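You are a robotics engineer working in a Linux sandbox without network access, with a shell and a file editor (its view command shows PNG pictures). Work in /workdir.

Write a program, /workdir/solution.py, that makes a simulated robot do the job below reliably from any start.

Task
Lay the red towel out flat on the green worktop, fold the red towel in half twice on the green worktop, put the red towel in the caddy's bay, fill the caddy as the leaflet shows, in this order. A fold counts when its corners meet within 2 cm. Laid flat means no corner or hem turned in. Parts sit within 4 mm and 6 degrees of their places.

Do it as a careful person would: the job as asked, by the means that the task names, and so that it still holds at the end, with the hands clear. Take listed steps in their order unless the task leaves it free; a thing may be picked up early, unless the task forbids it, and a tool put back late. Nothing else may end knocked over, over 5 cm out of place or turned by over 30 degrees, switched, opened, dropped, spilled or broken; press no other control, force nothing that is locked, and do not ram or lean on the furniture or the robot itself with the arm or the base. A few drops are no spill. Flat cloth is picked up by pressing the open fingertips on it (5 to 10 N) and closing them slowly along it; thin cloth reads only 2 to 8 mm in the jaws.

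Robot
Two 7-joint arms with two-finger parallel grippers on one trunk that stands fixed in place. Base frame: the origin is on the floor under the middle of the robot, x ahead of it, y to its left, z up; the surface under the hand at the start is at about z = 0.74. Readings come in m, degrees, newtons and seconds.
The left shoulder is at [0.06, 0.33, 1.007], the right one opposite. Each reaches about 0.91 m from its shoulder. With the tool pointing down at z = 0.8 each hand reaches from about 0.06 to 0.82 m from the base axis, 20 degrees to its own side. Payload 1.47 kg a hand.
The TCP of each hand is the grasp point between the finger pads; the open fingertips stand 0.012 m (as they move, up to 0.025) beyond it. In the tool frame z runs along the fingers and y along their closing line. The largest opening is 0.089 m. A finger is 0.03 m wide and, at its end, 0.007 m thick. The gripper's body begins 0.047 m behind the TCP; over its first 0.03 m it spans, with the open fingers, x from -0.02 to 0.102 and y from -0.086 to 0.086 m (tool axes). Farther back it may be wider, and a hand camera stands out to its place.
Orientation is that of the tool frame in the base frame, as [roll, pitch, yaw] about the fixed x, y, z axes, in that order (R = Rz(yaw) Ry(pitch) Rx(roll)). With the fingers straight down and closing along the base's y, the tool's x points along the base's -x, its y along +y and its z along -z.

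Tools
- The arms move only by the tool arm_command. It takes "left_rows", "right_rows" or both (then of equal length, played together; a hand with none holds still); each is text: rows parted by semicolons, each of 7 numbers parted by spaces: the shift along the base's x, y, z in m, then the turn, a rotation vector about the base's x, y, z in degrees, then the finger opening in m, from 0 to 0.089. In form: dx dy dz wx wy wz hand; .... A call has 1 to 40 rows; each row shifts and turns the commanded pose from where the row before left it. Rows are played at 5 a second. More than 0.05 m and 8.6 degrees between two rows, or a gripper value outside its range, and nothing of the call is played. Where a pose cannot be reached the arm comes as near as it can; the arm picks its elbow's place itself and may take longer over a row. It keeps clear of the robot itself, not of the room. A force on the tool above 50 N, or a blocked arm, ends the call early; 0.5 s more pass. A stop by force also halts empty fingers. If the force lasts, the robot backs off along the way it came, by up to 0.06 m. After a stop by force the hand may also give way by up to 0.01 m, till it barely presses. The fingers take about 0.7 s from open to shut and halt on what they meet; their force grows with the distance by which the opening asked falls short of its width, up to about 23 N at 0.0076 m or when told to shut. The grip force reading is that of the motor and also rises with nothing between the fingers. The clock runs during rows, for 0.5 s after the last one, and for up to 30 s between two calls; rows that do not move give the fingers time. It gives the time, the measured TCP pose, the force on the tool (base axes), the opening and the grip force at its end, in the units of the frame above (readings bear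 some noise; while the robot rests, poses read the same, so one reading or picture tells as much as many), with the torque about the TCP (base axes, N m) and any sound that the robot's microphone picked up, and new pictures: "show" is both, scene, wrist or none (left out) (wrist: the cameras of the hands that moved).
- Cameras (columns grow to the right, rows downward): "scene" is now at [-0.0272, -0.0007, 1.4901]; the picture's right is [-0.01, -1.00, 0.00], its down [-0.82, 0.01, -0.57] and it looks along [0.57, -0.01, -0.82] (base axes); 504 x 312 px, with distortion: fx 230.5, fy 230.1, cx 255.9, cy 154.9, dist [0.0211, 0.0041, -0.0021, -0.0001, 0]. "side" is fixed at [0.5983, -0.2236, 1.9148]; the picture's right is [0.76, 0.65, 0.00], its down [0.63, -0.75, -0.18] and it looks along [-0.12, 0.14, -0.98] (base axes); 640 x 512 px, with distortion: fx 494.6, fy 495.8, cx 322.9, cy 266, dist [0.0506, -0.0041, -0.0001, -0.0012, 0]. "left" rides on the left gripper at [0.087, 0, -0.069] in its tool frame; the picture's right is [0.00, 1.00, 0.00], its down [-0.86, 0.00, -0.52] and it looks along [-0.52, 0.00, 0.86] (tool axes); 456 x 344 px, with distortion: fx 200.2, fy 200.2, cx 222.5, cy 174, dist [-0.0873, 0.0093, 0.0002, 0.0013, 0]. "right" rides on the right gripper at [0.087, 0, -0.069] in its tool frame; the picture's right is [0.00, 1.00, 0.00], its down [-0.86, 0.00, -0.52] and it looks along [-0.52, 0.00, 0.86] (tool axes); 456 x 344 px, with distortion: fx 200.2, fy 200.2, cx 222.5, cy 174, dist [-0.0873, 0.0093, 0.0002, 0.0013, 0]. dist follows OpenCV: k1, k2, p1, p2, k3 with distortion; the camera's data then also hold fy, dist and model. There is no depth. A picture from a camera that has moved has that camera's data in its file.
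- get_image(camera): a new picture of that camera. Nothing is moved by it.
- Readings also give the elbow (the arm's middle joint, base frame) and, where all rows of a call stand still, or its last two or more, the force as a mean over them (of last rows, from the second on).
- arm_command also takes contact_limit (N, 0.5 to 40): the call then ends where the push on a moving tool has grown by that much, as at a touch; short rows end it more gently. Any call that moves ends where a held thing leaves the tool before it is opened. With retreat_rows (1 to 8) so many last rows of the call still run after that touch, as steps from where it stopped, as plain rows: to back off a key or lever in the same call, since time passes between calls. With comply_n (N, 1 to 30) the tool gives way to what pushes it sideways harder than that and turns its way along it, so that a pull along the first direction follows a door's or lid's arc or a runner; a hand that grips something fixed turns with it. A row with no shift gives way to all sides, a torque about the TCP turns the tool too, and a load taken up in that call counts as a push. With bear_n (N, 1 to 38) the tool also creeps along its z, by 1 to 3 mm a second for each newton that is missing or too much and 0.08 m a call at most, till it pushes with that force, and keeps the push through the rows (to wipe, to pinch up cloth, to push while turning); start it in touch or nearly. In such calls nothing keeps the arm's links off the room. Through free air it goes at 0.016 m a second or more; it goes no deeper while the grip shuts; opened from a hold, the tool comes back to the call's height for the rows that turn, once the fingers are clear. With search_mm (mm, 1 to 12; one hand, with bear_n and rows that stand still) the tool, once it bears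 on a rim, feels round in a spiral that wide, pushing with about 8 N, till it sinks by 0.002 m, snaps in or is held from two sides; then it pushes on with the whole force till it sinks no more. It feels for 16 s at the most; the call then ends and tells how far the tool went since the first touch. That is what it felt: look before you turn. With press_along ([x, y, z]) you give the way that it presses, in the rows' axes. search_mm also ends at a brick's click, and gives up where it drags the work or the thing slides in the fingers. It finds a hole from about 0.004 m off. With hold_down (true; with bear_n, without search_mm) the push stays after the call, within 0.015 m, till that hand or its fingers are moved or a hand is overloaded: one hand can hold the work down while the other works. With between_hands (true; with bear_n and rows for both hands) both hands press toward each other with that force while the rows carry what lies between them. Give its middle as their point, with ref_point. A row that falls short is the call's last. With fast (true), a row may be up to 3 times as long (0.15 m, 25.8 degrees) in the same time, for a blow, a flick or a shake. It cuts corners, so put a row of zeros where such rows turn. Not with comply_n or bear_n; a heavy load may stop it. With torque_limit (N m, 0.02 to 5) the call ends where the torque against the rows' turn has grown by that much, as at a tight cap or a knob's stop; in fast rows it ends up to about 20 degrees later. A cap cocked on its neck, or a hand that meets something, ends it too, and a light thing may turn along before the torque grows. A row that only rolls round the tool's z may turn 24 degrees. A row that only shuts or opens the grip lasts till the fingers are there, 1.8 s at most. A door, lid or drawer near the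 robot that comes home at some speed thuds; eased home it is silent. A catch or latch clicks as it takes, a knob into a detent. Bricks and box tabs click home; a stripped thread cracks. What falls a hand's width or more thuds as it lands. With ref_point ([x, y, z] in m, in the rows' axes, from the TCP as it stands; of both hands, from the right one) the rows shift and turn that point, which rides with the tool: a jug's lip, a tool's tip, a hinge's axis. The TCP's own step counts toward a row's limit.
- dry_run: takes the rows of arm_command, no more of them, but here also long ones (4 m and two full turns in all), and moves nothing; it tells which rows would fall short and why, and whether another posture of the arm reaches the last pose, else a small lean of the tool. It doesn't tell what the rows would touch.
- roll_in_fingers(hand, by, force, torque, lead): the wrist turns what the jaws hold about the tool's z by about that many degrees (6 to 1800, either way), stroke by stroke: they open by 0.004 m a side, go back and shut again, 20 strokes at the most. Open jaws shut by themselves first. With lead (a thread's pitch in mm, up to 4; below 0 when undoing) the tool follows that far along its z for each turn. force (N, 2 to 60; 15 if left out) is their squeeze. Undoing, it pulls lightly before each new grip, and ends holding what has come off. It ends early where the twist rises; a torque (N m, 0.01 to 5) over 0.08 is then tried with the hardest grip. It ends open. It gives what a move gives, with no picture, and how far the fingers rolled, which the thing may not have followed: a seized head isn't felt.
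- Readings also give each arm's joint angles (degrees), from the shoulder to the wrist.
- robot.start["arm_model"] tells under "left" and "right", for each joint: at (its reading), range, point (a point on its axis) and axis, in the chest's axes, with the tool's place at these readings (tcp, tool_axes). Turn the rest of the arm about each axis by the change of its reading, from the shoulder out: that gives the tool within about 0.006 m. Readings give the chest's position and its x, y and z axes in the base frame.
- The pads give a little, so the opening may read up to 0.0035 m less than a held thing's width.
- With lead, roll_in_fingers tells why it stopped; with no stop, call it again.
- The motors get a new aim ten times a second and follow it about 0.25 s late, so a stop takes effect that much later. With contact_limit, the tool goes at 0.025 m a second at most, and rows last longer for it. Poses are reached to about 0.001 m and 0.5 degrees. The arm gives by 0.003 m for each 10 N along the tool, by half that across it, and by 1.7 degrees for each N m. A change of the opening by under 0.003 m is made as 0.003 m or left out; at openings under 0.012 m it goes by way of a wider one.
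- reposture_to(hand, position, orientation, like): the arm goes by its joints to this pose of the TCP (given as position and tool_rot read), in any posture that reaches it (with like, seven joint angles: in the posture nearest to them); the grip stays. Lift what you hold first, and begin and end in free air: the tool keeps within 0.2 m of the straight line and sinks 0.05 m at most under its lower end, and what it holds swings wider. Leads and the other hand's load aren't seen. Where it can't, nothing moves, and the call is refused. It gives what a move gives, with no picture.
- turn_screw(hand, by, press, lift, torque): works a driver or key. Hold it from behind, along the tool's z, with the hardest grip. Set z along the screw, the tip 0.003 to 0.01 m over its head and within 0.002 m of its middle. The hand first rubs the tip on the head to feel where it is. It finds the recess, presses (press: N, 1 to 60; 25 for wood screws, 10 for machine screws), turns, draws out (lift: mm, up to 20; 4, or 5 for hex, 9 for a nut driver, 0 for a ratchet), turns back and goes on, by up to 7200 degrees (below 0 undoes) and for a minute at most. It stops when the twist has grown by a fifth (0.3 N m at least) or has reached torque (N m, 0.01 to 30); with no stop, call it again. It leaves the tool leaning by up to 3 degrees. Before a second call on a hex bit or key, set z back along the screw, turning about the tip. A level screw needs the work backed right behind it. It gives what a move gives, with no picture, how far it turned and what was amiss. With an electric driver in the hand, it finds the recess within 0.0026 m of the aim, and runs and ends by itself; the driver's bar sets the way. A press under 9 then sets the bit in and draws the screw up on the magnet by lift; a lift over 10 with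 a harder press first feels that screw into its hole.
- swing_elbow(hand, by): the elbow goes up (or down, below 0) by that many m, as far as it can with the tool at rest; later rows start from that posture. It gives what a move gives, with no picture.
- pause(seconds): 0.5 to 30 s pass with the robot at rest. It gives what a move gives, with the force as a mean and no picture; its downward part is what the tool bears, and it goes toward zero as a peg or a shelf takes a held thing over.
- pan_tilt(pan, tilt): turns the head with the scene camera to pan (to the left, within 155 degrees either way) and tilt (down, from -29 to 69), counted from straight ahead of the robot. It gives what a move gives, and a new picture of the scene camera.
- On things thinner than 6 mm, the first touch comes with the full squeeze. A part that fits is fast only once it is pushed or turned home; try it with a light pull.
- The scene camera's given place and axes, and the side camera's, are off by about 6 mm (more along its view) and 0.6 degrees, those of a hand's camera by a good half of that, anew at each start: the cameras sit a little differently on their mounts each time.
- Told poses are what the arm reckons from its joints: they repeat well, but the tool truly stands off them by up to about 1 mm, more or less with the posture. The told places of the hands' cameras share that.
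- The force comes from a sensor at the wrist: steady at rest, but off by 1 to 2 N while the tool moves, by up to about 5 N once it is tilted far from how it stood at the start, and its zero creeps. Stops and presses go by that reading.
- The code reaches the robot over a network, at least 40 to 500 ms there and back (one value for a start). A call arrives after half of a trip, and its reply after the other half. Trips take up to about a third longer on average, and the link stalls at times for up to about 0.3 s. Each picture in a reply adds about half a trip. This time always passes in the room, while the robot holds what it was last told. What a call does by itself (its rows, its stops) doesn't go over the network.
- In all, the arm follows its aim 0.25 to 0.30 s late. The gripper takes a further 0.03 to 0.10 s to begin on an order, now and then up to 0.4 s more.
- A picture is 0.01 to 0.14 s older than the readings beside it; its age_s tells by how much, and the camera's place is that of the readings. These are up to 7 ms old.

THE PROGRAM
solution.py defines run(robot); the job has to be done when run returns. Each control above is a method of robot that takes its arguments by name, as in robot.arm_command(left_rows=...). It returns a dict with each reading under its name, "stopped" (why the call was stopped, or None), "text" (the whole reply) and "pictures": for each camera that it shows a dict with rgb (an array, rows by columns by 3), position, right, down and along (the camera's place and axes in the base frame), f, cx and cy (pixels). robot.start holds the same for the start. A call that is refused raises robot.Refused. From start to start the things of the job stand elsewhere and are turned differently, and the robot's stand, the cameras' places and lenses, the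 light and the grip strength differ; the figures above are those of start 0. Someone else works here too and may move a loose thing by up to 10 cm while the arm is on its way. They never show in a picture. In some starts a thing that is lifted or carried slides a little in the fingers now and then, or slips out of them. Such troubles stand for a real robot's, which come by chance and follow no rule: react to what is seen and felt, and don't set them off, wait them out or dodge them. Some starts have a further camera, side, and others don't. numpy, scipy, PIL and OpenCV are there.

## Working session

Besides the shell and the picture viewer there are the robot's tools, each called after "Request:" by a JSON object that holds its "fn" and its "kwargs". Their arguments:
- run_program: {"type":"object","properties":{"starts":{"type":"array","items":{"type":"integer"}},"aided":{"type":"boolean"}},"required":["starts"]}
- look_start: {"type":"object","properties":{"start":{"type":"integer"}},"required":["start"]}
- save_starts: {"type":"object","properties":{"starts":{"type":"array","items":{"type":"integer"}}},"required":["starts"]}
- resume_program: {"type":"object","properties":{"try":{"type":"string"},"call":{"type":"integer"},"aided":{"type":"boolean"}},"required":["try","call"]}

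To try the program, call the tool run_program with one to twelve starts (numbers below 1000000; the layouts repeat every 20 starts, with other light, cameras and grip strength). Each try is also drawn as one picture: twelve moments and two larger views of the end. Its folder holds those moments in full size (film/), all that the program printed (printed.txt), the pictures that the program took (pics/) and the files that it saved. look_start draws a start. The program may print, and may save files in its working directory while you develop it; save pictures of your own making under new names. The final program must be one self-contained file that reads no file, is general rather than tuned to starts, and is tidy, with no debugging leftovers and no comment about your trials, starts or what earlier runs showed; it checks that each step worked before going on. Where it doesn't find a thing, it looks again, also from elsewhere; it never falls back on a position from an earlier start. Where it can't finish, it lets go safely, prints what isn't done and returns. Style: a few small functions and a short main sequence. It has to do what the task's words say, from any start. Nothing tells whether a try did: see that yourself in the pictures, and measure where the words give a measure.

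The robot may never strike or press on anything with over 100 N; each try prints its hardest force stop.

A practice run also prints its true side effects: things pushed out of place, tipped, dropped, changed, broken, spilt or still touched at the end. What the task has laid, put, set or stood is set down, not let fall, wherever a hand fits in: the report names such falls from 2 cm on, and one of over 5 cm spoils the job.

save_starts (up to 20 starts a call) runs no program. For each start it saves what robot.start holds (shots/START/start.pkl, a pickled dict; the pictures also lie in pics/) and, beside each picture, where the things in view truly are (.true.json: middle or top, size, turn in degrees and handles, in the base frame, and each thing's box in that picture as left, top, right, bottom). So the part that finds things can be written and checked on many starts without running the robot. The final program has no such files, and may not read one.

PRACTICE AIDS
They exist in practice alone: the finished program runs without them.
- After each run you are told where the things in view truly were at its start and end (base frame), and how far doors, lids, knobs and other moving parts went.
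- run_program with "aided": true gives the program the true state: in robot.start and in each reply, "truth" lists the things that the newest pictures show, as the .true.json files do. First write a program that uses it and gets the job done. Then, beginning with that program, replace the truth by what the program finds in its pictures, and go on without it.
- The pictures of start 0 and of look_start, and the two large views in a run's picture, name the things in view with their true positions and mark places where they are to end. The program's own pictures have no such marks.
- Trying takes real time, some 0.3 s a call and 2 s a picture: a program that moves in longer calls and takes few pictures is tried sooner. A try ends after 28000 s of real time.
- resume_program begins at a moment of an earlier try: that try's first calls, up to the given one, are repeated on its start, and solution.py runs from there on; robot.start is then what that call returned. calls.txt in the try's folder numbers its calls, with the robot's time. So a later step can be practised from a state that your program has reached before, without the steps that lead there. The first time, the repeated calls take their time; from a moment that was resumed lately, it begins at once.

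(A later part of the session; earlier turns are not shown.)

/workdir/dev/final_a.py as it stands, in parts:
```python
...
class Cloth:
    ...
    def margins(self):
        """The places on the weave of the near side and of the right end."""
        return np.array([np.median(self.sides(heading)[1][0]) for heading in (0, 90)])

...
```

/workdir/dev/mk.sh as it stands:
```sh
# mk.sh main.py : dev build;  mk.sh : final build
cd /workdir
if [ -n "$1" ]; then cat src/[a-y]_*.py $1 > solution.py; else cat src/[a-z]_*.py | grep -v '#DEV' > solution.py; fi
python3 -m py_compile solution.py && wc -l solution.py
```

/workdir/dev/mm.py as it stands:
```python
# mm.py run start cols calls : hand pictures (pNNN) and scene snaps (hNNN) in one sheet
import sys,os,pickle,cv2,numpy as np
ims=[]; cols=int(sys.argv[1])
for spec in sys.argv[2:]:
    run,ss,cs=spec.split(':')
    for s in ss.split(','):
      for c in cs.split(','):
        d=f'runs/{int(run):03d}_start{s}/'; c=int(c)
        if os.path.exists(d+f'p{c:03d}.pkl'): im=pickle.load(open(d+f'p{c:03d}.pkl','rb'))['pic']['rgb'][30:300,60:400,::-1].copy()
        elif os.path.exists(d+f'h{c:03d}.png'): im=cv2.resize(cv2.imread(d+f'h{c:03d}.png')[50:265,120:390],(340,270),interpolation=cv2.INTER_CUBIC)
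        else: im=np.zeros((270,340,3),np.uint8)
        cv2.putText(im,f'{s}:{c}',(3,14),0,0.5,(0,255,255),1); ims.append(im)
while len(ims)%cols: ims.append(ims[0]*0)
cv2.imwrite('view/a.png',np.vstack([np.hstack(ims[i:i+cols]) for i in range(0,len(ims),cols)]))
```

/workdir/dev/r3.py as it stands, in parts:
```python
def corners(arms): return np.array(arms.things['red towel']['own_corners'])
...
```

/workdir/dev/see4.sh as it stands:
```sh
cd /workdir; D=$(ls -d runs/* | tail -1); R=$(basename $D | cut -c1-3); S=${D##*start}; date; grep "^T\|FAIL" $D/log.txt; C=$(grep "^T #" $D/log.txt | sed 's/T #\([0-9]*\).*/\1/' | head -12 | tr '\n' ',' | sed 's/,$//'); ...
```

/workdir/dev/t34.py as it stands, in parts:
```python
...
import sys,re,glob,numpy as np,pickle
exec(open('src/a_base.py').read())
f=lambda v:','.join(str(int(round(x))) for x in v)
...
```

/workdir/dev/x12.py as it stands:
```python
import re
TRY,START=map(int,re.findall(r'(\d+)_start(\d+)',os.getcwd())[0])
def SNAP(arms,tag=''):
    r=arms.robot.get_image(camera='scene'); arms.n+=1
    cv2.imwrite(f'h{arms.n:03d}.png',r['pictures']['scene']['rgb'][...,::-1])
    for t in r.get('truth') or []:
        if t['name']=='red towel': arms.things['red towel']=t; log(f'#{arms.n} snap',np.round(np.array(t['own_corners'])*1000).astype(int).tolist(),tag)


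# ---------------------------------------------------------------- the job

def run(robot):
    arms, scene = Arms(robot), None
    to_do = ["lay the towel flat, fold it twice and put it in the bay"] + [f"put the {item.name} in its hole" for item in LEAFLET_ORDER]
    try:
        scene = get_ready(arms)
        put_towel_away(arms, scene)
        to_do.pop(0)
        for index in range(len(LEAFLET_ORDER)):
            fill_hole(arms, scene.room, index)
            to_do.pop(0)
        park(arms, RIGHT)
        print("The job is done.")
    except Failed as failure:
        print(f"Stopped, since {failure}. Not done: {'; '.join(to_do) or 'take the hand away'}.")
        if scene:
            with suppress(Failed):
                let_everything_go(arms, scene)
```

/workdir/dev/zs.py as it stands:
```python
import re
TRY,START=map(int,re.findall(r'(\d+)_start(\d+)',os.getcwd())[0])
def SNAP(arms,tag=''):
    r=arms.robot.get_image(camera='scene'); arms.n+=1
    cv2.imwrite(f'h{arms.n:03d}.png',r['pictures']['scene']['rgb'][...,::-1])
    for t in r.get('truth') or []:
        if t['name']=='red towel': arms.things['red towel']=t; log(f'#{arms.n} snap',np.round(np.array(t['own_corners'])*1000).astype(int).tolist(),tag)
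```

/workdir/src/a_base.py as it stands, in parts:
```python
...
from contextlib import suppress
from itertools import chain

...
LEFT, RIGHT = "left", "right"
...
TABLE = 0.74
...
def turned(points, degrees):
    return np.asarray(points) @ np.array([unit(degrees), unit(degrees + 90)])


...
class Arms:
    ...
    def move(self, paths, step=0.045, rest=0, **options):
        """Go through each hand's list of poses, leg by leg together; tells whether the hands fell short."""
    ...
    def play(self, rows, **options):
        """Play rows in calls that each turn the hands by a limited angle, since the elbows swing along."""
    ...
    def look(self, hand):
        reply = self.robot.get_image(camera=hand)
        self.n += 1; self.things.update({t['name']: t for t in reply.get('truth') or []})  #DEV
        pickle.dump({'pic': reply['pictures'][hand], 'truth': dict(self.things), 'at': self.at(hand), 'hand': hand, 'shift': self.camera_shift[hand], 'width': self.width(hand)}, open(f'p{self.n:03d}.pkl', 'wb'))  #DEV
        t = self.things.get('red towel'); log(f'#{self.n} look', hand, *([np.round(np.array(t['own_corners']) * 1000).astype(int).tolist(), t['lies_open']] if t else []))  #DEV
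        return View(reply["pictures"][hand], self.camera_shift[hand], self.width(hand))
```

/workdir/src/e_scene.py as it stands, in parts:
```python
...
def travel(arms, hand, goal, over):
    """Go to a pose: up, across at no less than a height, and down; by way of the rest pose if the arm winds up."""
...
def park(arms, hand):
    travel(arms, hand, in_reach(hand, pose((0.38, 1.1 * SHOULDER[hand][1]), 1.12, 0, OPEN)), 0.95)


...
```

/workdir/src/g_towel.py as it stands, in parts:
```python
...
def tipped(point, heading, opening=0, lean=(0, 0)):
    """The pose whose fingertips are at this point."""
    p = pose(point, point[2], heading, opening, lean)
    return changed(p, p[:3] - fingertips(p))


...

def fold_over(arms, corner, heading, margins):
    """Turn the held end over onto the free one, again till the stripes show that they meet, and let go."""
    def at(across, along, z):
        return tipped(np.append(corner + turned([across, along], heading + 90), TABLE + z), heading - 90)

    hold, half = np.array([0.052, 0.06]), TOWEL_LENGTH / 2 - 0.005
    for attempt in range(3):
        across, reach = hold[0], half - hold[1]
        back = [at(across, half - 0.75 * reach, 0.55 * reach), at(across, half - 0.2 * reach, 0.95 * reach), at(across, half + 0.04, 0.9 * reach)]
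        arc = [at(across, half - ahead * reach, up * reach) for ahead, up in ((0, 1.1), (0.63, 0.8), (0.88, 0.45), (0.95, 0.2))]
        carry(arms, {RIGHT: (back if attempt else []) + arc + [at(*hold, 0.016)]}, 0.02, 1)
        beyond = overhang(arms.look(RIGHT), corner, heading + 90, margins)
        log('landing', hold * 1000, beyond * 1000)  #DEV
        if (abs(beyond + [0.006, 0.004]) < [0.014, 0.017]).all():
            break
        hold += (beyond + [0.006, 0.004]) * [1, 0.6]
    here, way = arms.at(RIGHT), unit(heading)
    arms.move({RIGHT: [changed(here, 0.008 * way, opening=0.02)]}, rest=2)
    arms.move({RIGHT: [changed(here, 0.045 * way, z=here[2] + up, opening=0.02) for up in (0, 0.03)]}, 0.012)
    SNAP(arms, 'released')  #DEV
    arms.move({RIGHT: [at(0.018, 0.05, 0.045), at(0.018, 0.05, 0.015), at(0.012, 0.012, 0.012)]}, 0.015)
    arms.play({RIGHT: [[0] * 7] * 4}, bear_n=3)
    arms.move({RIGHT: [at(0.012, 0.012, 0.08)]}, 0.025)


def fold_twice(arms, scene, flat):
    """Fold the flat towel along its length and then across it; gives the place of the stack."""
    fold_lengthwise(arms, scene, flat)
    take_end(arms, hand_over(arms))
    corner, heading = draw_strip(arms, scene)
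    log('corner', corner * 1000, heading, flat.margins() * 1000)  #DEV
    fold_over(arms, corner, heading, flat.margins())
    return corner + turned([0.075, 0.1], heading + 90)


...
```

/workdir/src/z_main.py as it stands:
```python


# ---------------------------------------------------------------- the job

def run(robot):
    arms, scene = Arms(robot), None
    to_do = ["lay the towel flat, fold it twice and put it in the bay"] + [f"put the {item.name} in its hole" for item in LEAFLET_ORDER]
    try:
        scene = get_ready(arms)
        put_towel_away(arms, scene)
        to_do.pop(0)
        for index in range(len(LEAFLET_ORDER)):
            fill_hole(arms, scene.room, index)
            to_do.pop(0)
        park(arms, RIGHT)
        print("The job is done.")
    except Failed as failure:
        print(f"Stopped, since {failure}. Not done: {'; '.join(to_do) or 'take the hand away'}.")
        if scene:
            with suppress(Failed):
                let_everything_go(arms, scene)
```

```bash
cd /workdir; bash dev/see4.sh; D=$(ls -d runs/* | tail -1); grep -v '^T' $D/log.txt | cut -c1-200 | head -70
```

```text
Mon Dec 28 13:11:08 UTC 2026
T #3 before   w 0.0 tips 526,139,80     549,145,7     536,170,4     540,167,2     535,166,1    MAX 28
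T #8 on1.5    w 0.0 tips 525,139,5      549,146,4     536,170,4     540,167,2     535,167,1    MAX 27
T #10 stroked  w 0.0 tips 527,163,5      550,169,3     535,179,2     539,171,1     535,171,1    MAX 18
T #12 lifted   w 0.0 tips 526,164,74     548,167,4     535,177,3     540,170,2     535,170,1    MAX 16
T #15 on3      w 0.0 tips 527,139,4      548,167,6     535,177,4     540,170,2     535,170,1    MAX 17
T #17 stroked  w 0.0 tips 528,162,4      548,172,4     535,179,2     540,172,1     535,171,0    MAX 15
T #19 lifted   w 0.0 tips 527,164,73     547,169,4     536,177,4     540,171,2     535,170,1    MAX 14
T #22 on5      w 0.0 tips 527,139,4      548,168,6     537,177,4     541,171,2     536,170,1    MAX 14
T #24 stroked  w 0.0 tips 528,159,4      548,173,4     537,180,3     541,173,1     536,173,0    MAX 13
T #26 lifted   w 0.0 tips 527,164,71     548,170,4     538,178,3     541,172,2     536,171,1    MAX 13
T edge 0.378 -91.6 [468.728  90.453] [444.941  51.497] 90
T #33 edge     w88.9 tips 395,71,152     548,170,4     538,178,3     541,172,2     536,171,1    MAX 13
T edge 0.379 1.2 [447.442  51.249] [445.941  51.497] 90
T #40 edge     w88.9 tips 465,-21,152    364,128,3     356,117,2     362,121,1     363,116,0    MAX 14
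T #44 under    w50.4 tips 390,76,-11     364,128,4     356,117,3     362,121,1     363,116,0    MAX 14
T #46 shut     w 4.9 tips 381,78,9       370,129,27    366,119,30    365,121,20    367,117,18   MAX 15
T #48 hanging  w 4.6 tips 672,-225,262   671,-173,282  664,-182,283  664,-179,274  664,-184,272 MAX 16
T #50 in bay   w 4.6 tips 490,-201,19    490,-149,39   485,-159,42   483,-155,33   483,-160,30  MAX 16
T #53 opened   w20.3 tips 488,-201,113   473,-147,11   464,-155,10   467,-154,8    469,-157,7   MAX 12
T #56 end      w88.9 tips 511,-229,221   473,-147,11   464,-155,10   467,-154,8    469,-157,7   MAX 12
Scene(room=Room(front=np.float64(0.3680000000000002), right=np.float64(-0.7339999999999998), left=np.float64(0.6380000000000015), leaflet_foot=np.float64(0.7510000000000006), leaflet_left=np.float64(-
shift left [-2.714 -1.594 -3.814]
shift right [ 4.806 -2.356 -3.819]
#1 t=191.6 (3.6) R [ 0.516 -0.03   0.806] [-92   0   0] F[0.1, 0.1, 0.1] w0.0 j[ 40  26  -8 110   5  44 122] 
#2 t=195.1 (3.5) L [0.526 0.139 0.845] [-1  0  0] F[0.3, -0.1, -0.2] w0.0 j[ 30  16  -8 118   3  46  19] 
#4 t=196.8 (1.7) R [ 0.514 -0.03   0.773] [-92   0   0] F[0.1, 0.2, -0.1] w0.0 j[ 40  30  -7 111   6  40 121] 
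#5 t=198.3 (1.5) R [ 0.515 -0.029  0.769] [-92   0   0] F[-1.4, -0.6, 8.1] w0.0 j[ 40  31  -7 111   6  39 121] 
#6 t=199.9 (1.6) L [0.526 0.139 0.773] [-1  0  0] F[0.1, -0.3, 0.0] w0.0 j[ 31  24  -9 121   7  36  16] 
#7 t=201.4 (1.5) L [0.525 0.139 0.77 ] [-2  0  0] F[0.2, -0.4, 0.7] w0.0 j[ 31  24  -9 121   7  35  16] 
#9 t=203.7 (2.3) L [0.527 0.164 0.769] [-1  0  0] F[0.0, -2.2, 1.7] w0.0 j[ 29  23  -9 123   7  34  13] 
#11 t=205.5 (1.8) L [0.526 0.164 0.839] [-2  0  0] F[0.0, -0.1, -0.1] w0.0 j[ 30  15 -11 121   4  44  15] 
#13 t=207.4 (1.9) L [0.527 0.139 0.773] [-2  0  0] F[0.2, -0.2, -0.2] w0.0 j[ 31  24  -8 121   6  36  16] 
#14 t=208.9 (1.5) L [0.527 0.139 0.769] [-2  0  0] F[-0.5, 0.2, 3.3] w0.0 j[ 31  25  -8 121   6  35  16] 
#16 t=211.2 (2.3) L [0.528 0.162 0.769] [-2  0  0] F[-0.5, -3.4, 3.5] w0.0 j[ 28  24  -9 122   6  34  13] 
#18 t=213.0 (1.8) L [0.527 0.164 0.838] [-2  0  0] F[0.0, -0.1, -0.2] w0.0 j[ 29  15 -10 121   4  44  15] 
#20 t=214.9 (1.9) L [0.526 0.139 0.773] [-2  0  0] F[0.3, -0.2, 0.0] w0.0 j[ 30  24  -8 120   5  36  17] 
#21 t=216.4 (1.5) L [0.527 0.139 0.769] [-2  0  0] F[-0.9, 0.1, 5.0] w0.0 j[ 30  25  -8 121   5  35  17] 
#23 t=218.7 (2.3) L [0.528 0.159 0.769] [-2  0  0] F[0.0, -5.3, 5.5] w0.0 j[ 28  24  -8 122   6  34  14] 
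#25 t=220.5 (1.8) L [0.527 0.164 0.836] [-1  0  0] F[0.2, -0.1, -0.2] w0.0 j[ 28  15  -9 121   3  44  16] 
#27 t=222.5 (2.0) R [ 0.514 -0.031  0.833] [-92   0   0] F[0.0, 0.3, -0.5] w0.0 j[ 41  24  -8 109   4  48 122] 
#28 t=226.1 (3.6) L [0.379 0.364 1.12 ] [0 0 0] F[0.3, -0.3, -0.2] w0.0889 j[ 20 -31 -18 119  -9  91   4] 
#29 t=231.0 (4.9) R [ 0.444 -0.284  1.065] [ 0 20  0] F[0.0, 0.2, 0.2] w0.0889 j[ 38 -37 -23 137 -22  60  25] 
#30 look right [[548, 170, 744], [538, 178, 743], [541, 172, 742], [536, 171, 741]] 0.26
caddy match 0.85024154
#31 t=235.2 (4.2) R [0.386 0.071 0.915] [ 0 20  0] F[-0.2, 0.1, 0.4] w0.0889 j[ 48   6   9 123 -26  43  74] 
#32 look right [[548, 170, 744], [538, 178, 743], [541, 172, 742], [536, 171, 741]] 0.26
stack [153.913 228.667]
#34 t=238.6 (3.4) R [0.47  0.091 0.81 ] [-2  0  0] F[0.3, 0.6, -0.1] w0.0759 j[42 33  5 99 -4 48 50] 
#35 t=240.0 (1.4) R [0.468 0.09  0.763] [-2  0  0] F[-0.1, 0.5, -0.3] w0.0759 j[ 42  37   4 100  -4  43  50] 
#36 t=243.9 (3.9) R [0.446 0.052 0.76 ] [93  0  0] F[0.6, 0.7, 4.6] w0.0763 j[ 23  34  24 110 -20  40 -34] 
#37 t=245.6 (1.7) R [0.444 0.052 0.817] [93  0  0] F[-0.1, -0.1, -0.3] w0.0759 j[ 21  27  26 110 -16  47 -37] 
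#38 t=247.7 (2.1) R [ 0.465 -0.03   0.915] [90  0 20] F[-0.3, 0.2, 0.0] w0.0889 j[  3   4  28 125  23  43 -74] 
#39 look right [[364, 128, 743], [356, 117, 742], [362, 121, 741], [363, 116, 740]] 0.26
#41 t=251.3 reposture right [53.4, 5.9, 6.5, 127.6, -52.1, 39.9, 9.2] None
#42 t=253.1 (1.8) R [0.335 0.076 0.805] [90 35  0] F[-0.5, 0.5, 0.7] w0.0504 j[ 61  15   3 132 -66  35  31] 
#43 t=255.1 (2.0) R [0.376 0.076 0.75 ] [90 35  0] F[0.2, 0.3, 0.5] w0.0504 j[ 59  26  -1 126 -76  30  37] 
#45 t=257.5 (2.4) R [0.366 0.078 0.77 ] [90 36  0] F[1.5, -0.2, 5.9] w0.0049 j[ 60  23   0 128 -74  32  36] 
pinched [0.0049]
#47 t=264.3 (6.8) R [ 0.658 -0.223  1.023] [83 34 -4] F[-0.1, 0.4, -0.1] w0.0046 j[ 24   5 -12 115 -21  29 -56] 
#49 t=270.0 (5.7) R [ 0.48  -0.2    0.781] [83 26 -3] F[1.2, -0.3, 4.9] w0.0046 j[ 36  12 -24 144 -79   3   8] 
#51 t=272.8 (2.8) R [ 0.48  -0.199  0.783] [83 26 -3] F[-0.1, 0.4, 0.3] w0.0203 j[ 35  11 -24 144 -79   4   8] 
#52 t=275.8 (3.0) R [ 0.478 -0.2    0.876] [83 25 -3] F[0.1, -0.1, 0.4] w0.0203 j[ 38  -9 -21 150 -41  19 -30] 
#54 t=280.0 (4.2) R [ 0.502 -0.229  0.985] [ 0 20  0] F[0.1, 0.4, -0.1] w0.0889 j[ 31 -17 -15 137 -15  41  26] 
#55 look right [[473, -147, 751], [464, -155, 750], [467, -154, 748], [469, -157, 747]] 0.26
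bay 6471 0
stowed
```

View /workdir/view/a.png

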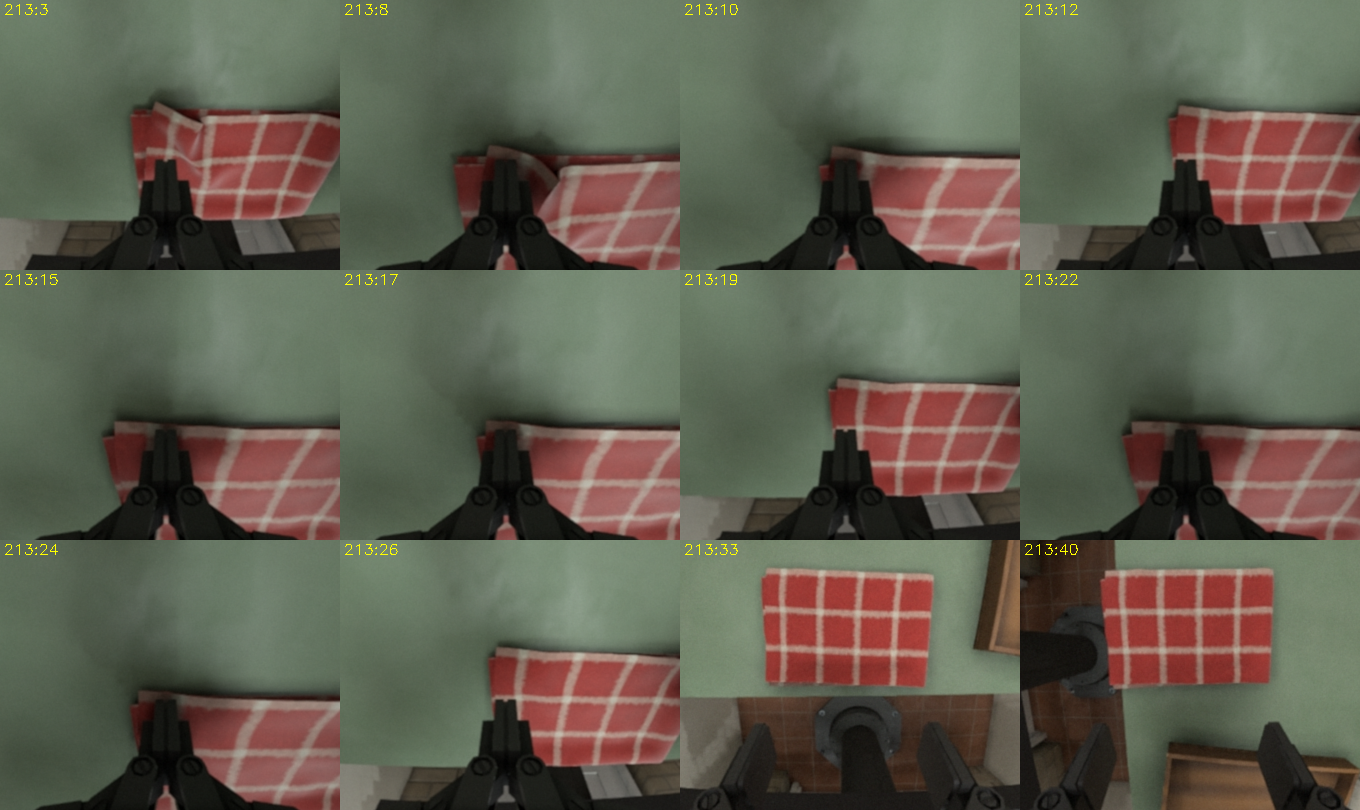

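```bash
cd /workdir; python3 dev/t28.py 66 | grep -v corner | grep stack | cut -c1-200;  python3 dev/t28.py 65 | grep -v corner | grep stack | cut -c1-200; for s in runs/066_start* runs/065_start*; do echo $s $(grep -B2 '^stowed' $s/log.txt | grep look | cut -c1-110); done
```

```text
   #123 stack 153,226 -9,8|3,2 halves 4,0 MAX 12 p127 shu7 LB0.08 rai17 han17 in 21 ope20 bay 4434 0 #142 stowed MAX 16 | END MAX 16 
   #97 stack 153,222 -2,-2|8,-5 halves -1,-2 MAX 10 p84 shu14 LB0.1 rai15 han13 in 13 ope29 bay 5515 0 #116 stowed MAX 34 | END MAX 34 
   #117 stack 154,224 -7,8|6,-1 halves 0,4 MAX 12 p88 shu11 LB0.04 rai11 han10 in 9 ope34 bay 5652 0 #136 stowed MAX 34 | END MAX 34 
   #189 stack 155,225 -1,-1|4,0 halves 2,0 MAX 12 p121 shu15 LB0.21 rai21 han20 in 21 ope17 bay 5505 0 #208 stowed MAX 16 | END MAX 16 
   #146 stack 155,223 -13,10|4,-1 halves 2,4 MAX 16 p88 shu15 LB0.06 rai15 han16 in 16 ope22 bay 5508 0 #164 stowed MAX 31 | END MAX 31 
   #177 stack 159,233 9,-35|2,1 halves 8,-19 MAX 39 p50 shu39 LB0.0 rai145 han225 in 97 ope101 bay 4818 0 #198 stowed MAX 105 | END MAX 105 
   #125 stack 162,231 6,-46|3,-1 halves 6,-14 MAX 46 p65 shu49 LB0.0 rai48 han48 in 50 ope46 bay 6170 0 #144 stowed MAX 46 | END MAX 46 
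   #145 stack 154,221 -1,-3|3,-1 halves 4,1 MAX 7 p84 shu11 LB0.06 rai15 han14 in 14 ope13 bay 5358 0 #166 stowed MAX 12 | END MAX 12 
   #94 stack 155,227 -6,-4|6,-3 halves 0,2 MAX 7 p132 shu10 LB0.08 rai10 han9 in 10 ope14 bay 6151 0 #115 stowed MAX 14 | END MAX 14 
   #94 stack 156,226 -6,-2|4,-3 halves -4,0 MAX 9 p128 shu14 LB0.03 rai18 han19 in 21 ope18 bay 5643 0 #112 stowed MAX 12 | END MAX 12 
   #93 stack 161,230 -7,-1|4,-2 halves -10,8 MAX 18 p121 shu18 LB0.11 rai18 han17 in 22 ope29 bay 6260 0 #111 stowed MAX 28 | END MAX 28 
   #93 stack 153,224 -5,-3|7,-4 halves 2,-4 MAX 10 p136 shu9 LB0.0 rai11 han11 in 9 ope23 bay 5804 0 #112 stowed MAX 12 | END MAX 12 
   #117 stack 157,224 -4,-1|4,-1 halves -3,19 MAX 23 p108 shu18 LB0.17 rai18 han22 in 21 ope27 REC bay 6294 0 #138 stowed MAX 24 | END MAX 24 
   #102 stack 153,226 -3,-4|7,-6 halves -2,0 MAX 9 p112 shu12 LB0.24 rai16 han15 in 15 ope15 bay 5853 0 #123 stowed MAX 13 | END MAX 13 
   #96 stack 156,224 -6,-2|2,-3 halves -5,-4 MAX 10 p112 shu13 LB0.16 rai18 han349 in 238 ope238 REC bay 6537 2108 #117 stowed MAX 239 #117 FAILED the towel did not come to lie in the bay fai239 | END
   #97 stack 156,223 -4,-2|5,-6 halves -4,-2 MAX 9 p112 shu9 LB0.07 rai19 han19 in 19 ope11 bay 5970 0 #115 stowed MAX 11 | END MAX 11 
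   #147 stack 154,224 -4,-2|3,-2 halves 0,-3 MAX 6 p108 shu5 LB0.03 rai7 han8 in 8 ope8 bay 5346 0 #167 stowed MAX 10 | END MAX 10 
   #191 stack 158,229 9,-5|8,-5 halves -8,-3 MAX 17 p116 shu17 LB0.36 rai26 ope13 
   #206 stack 154,227 11,-6|5,-3 halves -1,-2 MAX 13 #206 FAILED the towel's end is out of shape fai13 | END MAX 13 
   #121 stack 155,224 -6,5|4,1 halves 5,0 MAX 10 p112 shu13 LB0.21 rai18 han19 in 22 ope21 REC bay 6061 0 #143 stowed MAX 36 | END MAX 36 
   #178 stack 154,223 -3,0|8,-5 halves -2,-2 MAX 9 p107 shu8 LB0.06 rai16 han17 in 18 ope17 REC bay 5631 0 #199 stowed MAX 13 | END MAX 13 
   #99 stack 154,223 -2,-2|10,-6 halves 0,-4 MAX 12 p112 shu9 LB0.0 rai9 han9 in 10 ope18 bay 6411 0 #118 stowed MAX 13 | END MAX 13 
   #97 stack 158,227 -4,-1|3,-3 halves -8,0 MAX 12 p68 shu15 LB0.02 rai20 han22 in 19 ope13 REC bay 5907 0 #119 stowed MAX 13 | END MAX 13 
   #95 stack 155,226 -3,-3|3,-3 halves -1,0 MAX 5 p112 shu8 LB0.05 rai8 han8 in 9 ope10 bay 6315 0 #114 stowed MAX 9 | END MAX 9 
   #115 stack 155,222 -5,-1|8,-3 halves -2,-2 MAX 10 p121 shu12 LB0.12 rai11 han16 in 19 ope17 REC bay 6193 0 #136 stowed MAX 17 | END MAX 17 
runs/066_start186 #142 look right [[566, -276, 750], [572, -270, 760], [571, -272, 749], [562, -267, 748]] 0.22
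runs/066_start187 #116 look right [[442, -246, 748], [430, -230, 750], [440, -262, 750], [445, -258, 755]] 0.23
runs/066_start188 #136 look right [[478, -431, 747], [485, -438, 750], [494, -436, 748], [510, -420, 751]] 0.23
runs/066_start189 #208 look right [[457, -312, 754], [456, -307, 751], [461, -320, 748], [457, -322, 747]] 0.24
runs/066_start190 #164 look right [[596, -358, 750], [600, -353, 752], [601, -341, 749], [597, -327, 753]] 0.23
runs/066_start191 #198 look right [[513, -243, 754], [478, -246, 747], [448, -231, 747], [408, -242, 747]] 0.22
runs/066_start192 #144 look right [[561, -232, 747], [519, -249, 752], [531, -260, 749], [526, -259, 747]] 0.25
runs/066_start193 #166 look right [[667, -312, 755], [666, -310, 754], [664, -320, 748], [661, -319, 747]] 0.24
runs/066_start194 #115 look right [[499, -298, 748], [491, -294, 747], [497, -307, 749], [498, -300, 749]] 0.25
runs/066_start195 #112 look right [[649, -334, 748], [638, -335, 750], [646, -338, 759], [647, -334, 756]] 0.24
runs/066_start196 #111 look right [[633, -301, 748], [624, -286, 747], [630, -279, 751], [631, -273, 751]] 0.25
runs/066_start197 #112 look right [[616, -304, 747], [605, -302, 747], [610, -313, 747], [615, -307, 747]] 0.24
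runs/065_start173 #138 look right [[662, -292, 749], [662, -286, 748], [684, -282, 747], [681, -279, 747]] 0.26
runs/065_start174 #123 look right [[512, -269, 748], [503, -276, 747], [505, -280, 747], [511, -271, 748]] 0.25
runs/065_start175 #117 look right [[558, -94, 742], [554, -108, 741], [652, -314, 747], [594, -303, 749]] 0.33
runs/065_start176 #115 look right [[632, -307, 748], [623, -307, 747], [624, -306, 750], [628, -298, 751]] 0.26
runs/065_start177 #167 look right [[610, -291, 752], [603, -286, 750], [605, -296, 749], [606, -293, 754]] 0.23
runs/065_start178
runs/065_start179 #143 look right [[597, -345, 771], [598, -352, 753], [597, -358, 748], [592, -372, 747]] 0.26
runs/065_start181 #199 look right [[645, -346, 750], [635, -350, 747], [643, -353, 748], [644, -348, 756]] 0.24
runs/065_start182 #118 look right [[628, -265, 748], [622, -268, 747], [620, -275, 750], [627, -265, 750]] 0.26
runs/065_start183 #119 look right [[582, -271, 748], [579, -271, 747], [574, -262, 753], [576, -260, 752]] 0.25
runs/065_start184 #114 look right [[470, -229, 748], [463, -230, 747], [466, -235, 747], [468, -227, 751]] 0.25
runs/065_start185 #136 look right [[632, -333, 747], [628, -324, 747], [624, -341, 748], [630, -329, 751]] 0.25
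```

```bash
cd /workdir; python3 dev/mm.py 4 66:187:116 66:188:136 66:190:164 66:196:111 65:179:143 66:186:142 66:189:208 66:193:166 66:191:177 66:192:125 65:173:117 66:196:93 >/dev/null
```

```text
(no output)
```

View /workdir/view/a.png

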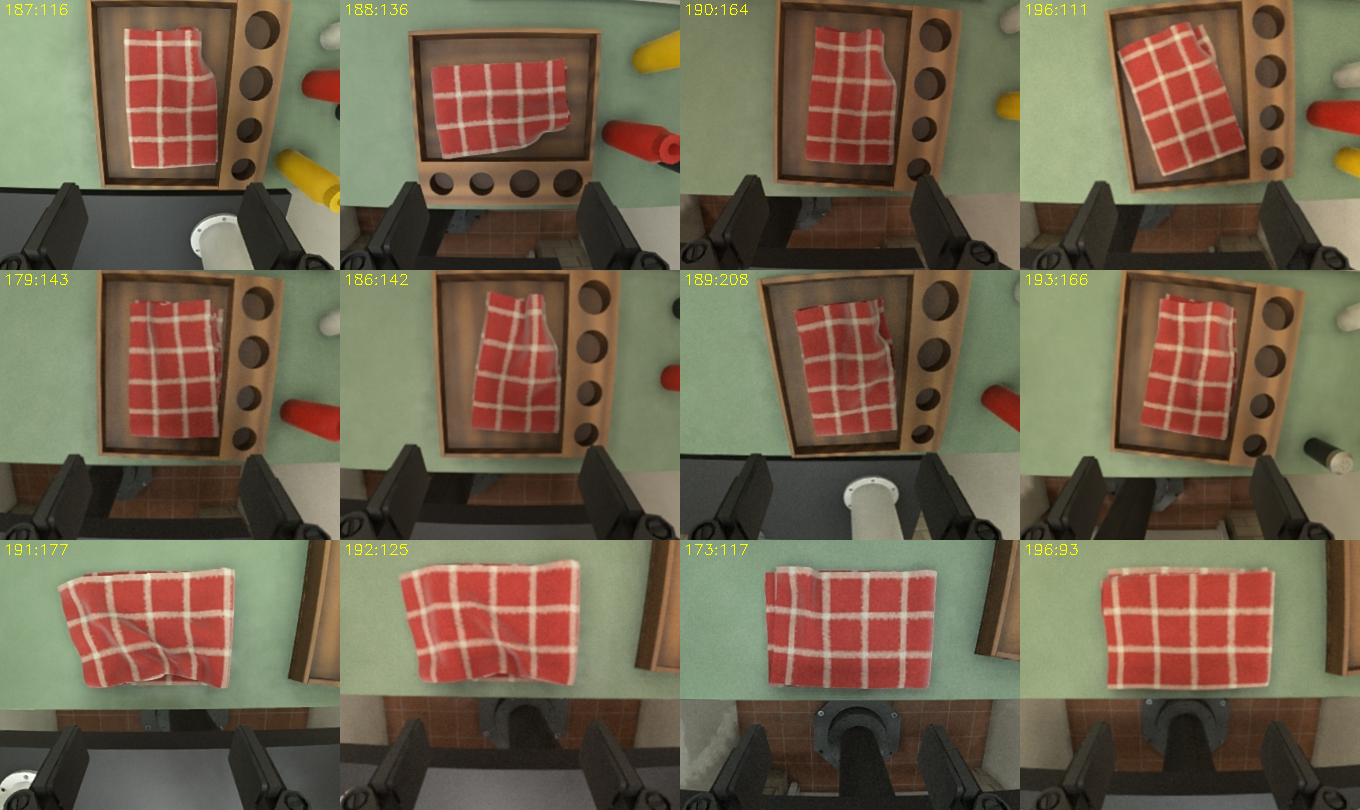

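```bash
cd /workdir; cp src/g_towel.py dev/g_towel_073.py; python3 - <<'E'
def sub(f,a,b):
    s=open(f).read(); assert s.count(a)==1,(f,a,s.count(a)); open(f,'w').write(s.replace(a,b))
g='src/g_towel.py'
sub('src/a_base.py','from itertools import chain','from functools import partial\nfrom itertools import chain')
sub(g,'''def fold_over(arms, corner, heading, margins):
    """Turn the held end over onto the free one, again till the stripes show that they meet, and let go."""
    def at(across, along, z):
        return tipped(np.append(corner + turned([across, along], heading + 90), TABLE + z), heading - 90)

    hold, half''','''def on_strip(corner, heading, across, along, z, turn=-90):
    """The pose for the fingertips at a place counted from the far corner of the strip's free end."""
    return tipped(np.append(corner + turned([across, along], heading + 90), TABLE + z), heading + turn)


def fold_over(arms, corner, heading, margins):
    """Turn the held end over onto the free one, again till the stripes show that they meet, and let go."""
    at = partial(on_strip, corner, heading)
    hold, half''')
sub(g,'''def fold_twice(arms''','''def stroke_top(arms, corner, heading):
    """Hold the stack down at its fold and stroke any wave in its top half out toward the corners."""
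    at = partial(on_strip, corner, heading)
    travel(arms, RIGHT, at(0.025, 0.2, 0.04, -180), 0.84)
    arms.move({RIGHT: [at(0.025, 0.2, 0.008, -180)]}, 0.015)
    travel(arms, LEFT, at(0.018, 0.03, 0.06), 0.9)
    SNAP(arms, 'before'); arms.look(LEFT)  #DEV
    arms.play({RIGHT: [[0] * 7] * 4}, bear_n=8, hold_down=True)
    for start, force in ((0.03, 1.5), (0.05, 2.5)):
        arms.move({LEFT: [at(0.018, start, 0.04), at(0.018, start, 0.008)]}, 0.02)
        arms.move({LEFT: [at(0.018, start, 0.008)] * 4 + [at(0.018, 0.005, 0.008)]}, 0.006, bear_n=force)
        arms.move({LEFT: [at(0.018, 0.005, 0.04)]}, 0.02)
        SNAP(arms, 'stroked')  #DEV
    arms.move({RIGHT: [at(0.025, 0.2, 0.07, -180)]}, 0.02)
    park(arms, LEFT)


def fold_twice(arms''')
sub(g,'''    fold_over(arms, corner, heading, flat.margins())
''','''    fold_over(arms, corner, heading, flat.margins())
    stroke_top(arms, corner, heading)
''')
E
grep -n '^def stroke\|stroke(' src/*.py | head; cat dev/zs.py src/z_main.py > dev/x12.py; sh dev/mk.sh dev/x12.py
```

```text
src/g_towel.py:43:def stroke(arms, scene, points, headings):
src/g_towel.py:130:        poses = stroke(arms, scene, [start, goal], [tip.inward, tip.inward + turn])
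src/g_towel.py:141:    drag(arms, stroke(arms, scene, [start, goal], [heading, 90]))
src/g_towel.py:164:    drag(arms, stroke(arms, scene, points + [points[-1] + [0.16, 0]], [*turns, 180]))
src/g_towel.py:176:        drag(arms, stroke(arms, scene, [start, start + (abs(skew) + 0.005) * outward / length(outward)], [bearing(outward)] * 2))
src/g_towel.py:336:def stroke_top(arms, corner, heading):
1576 solution.py
```

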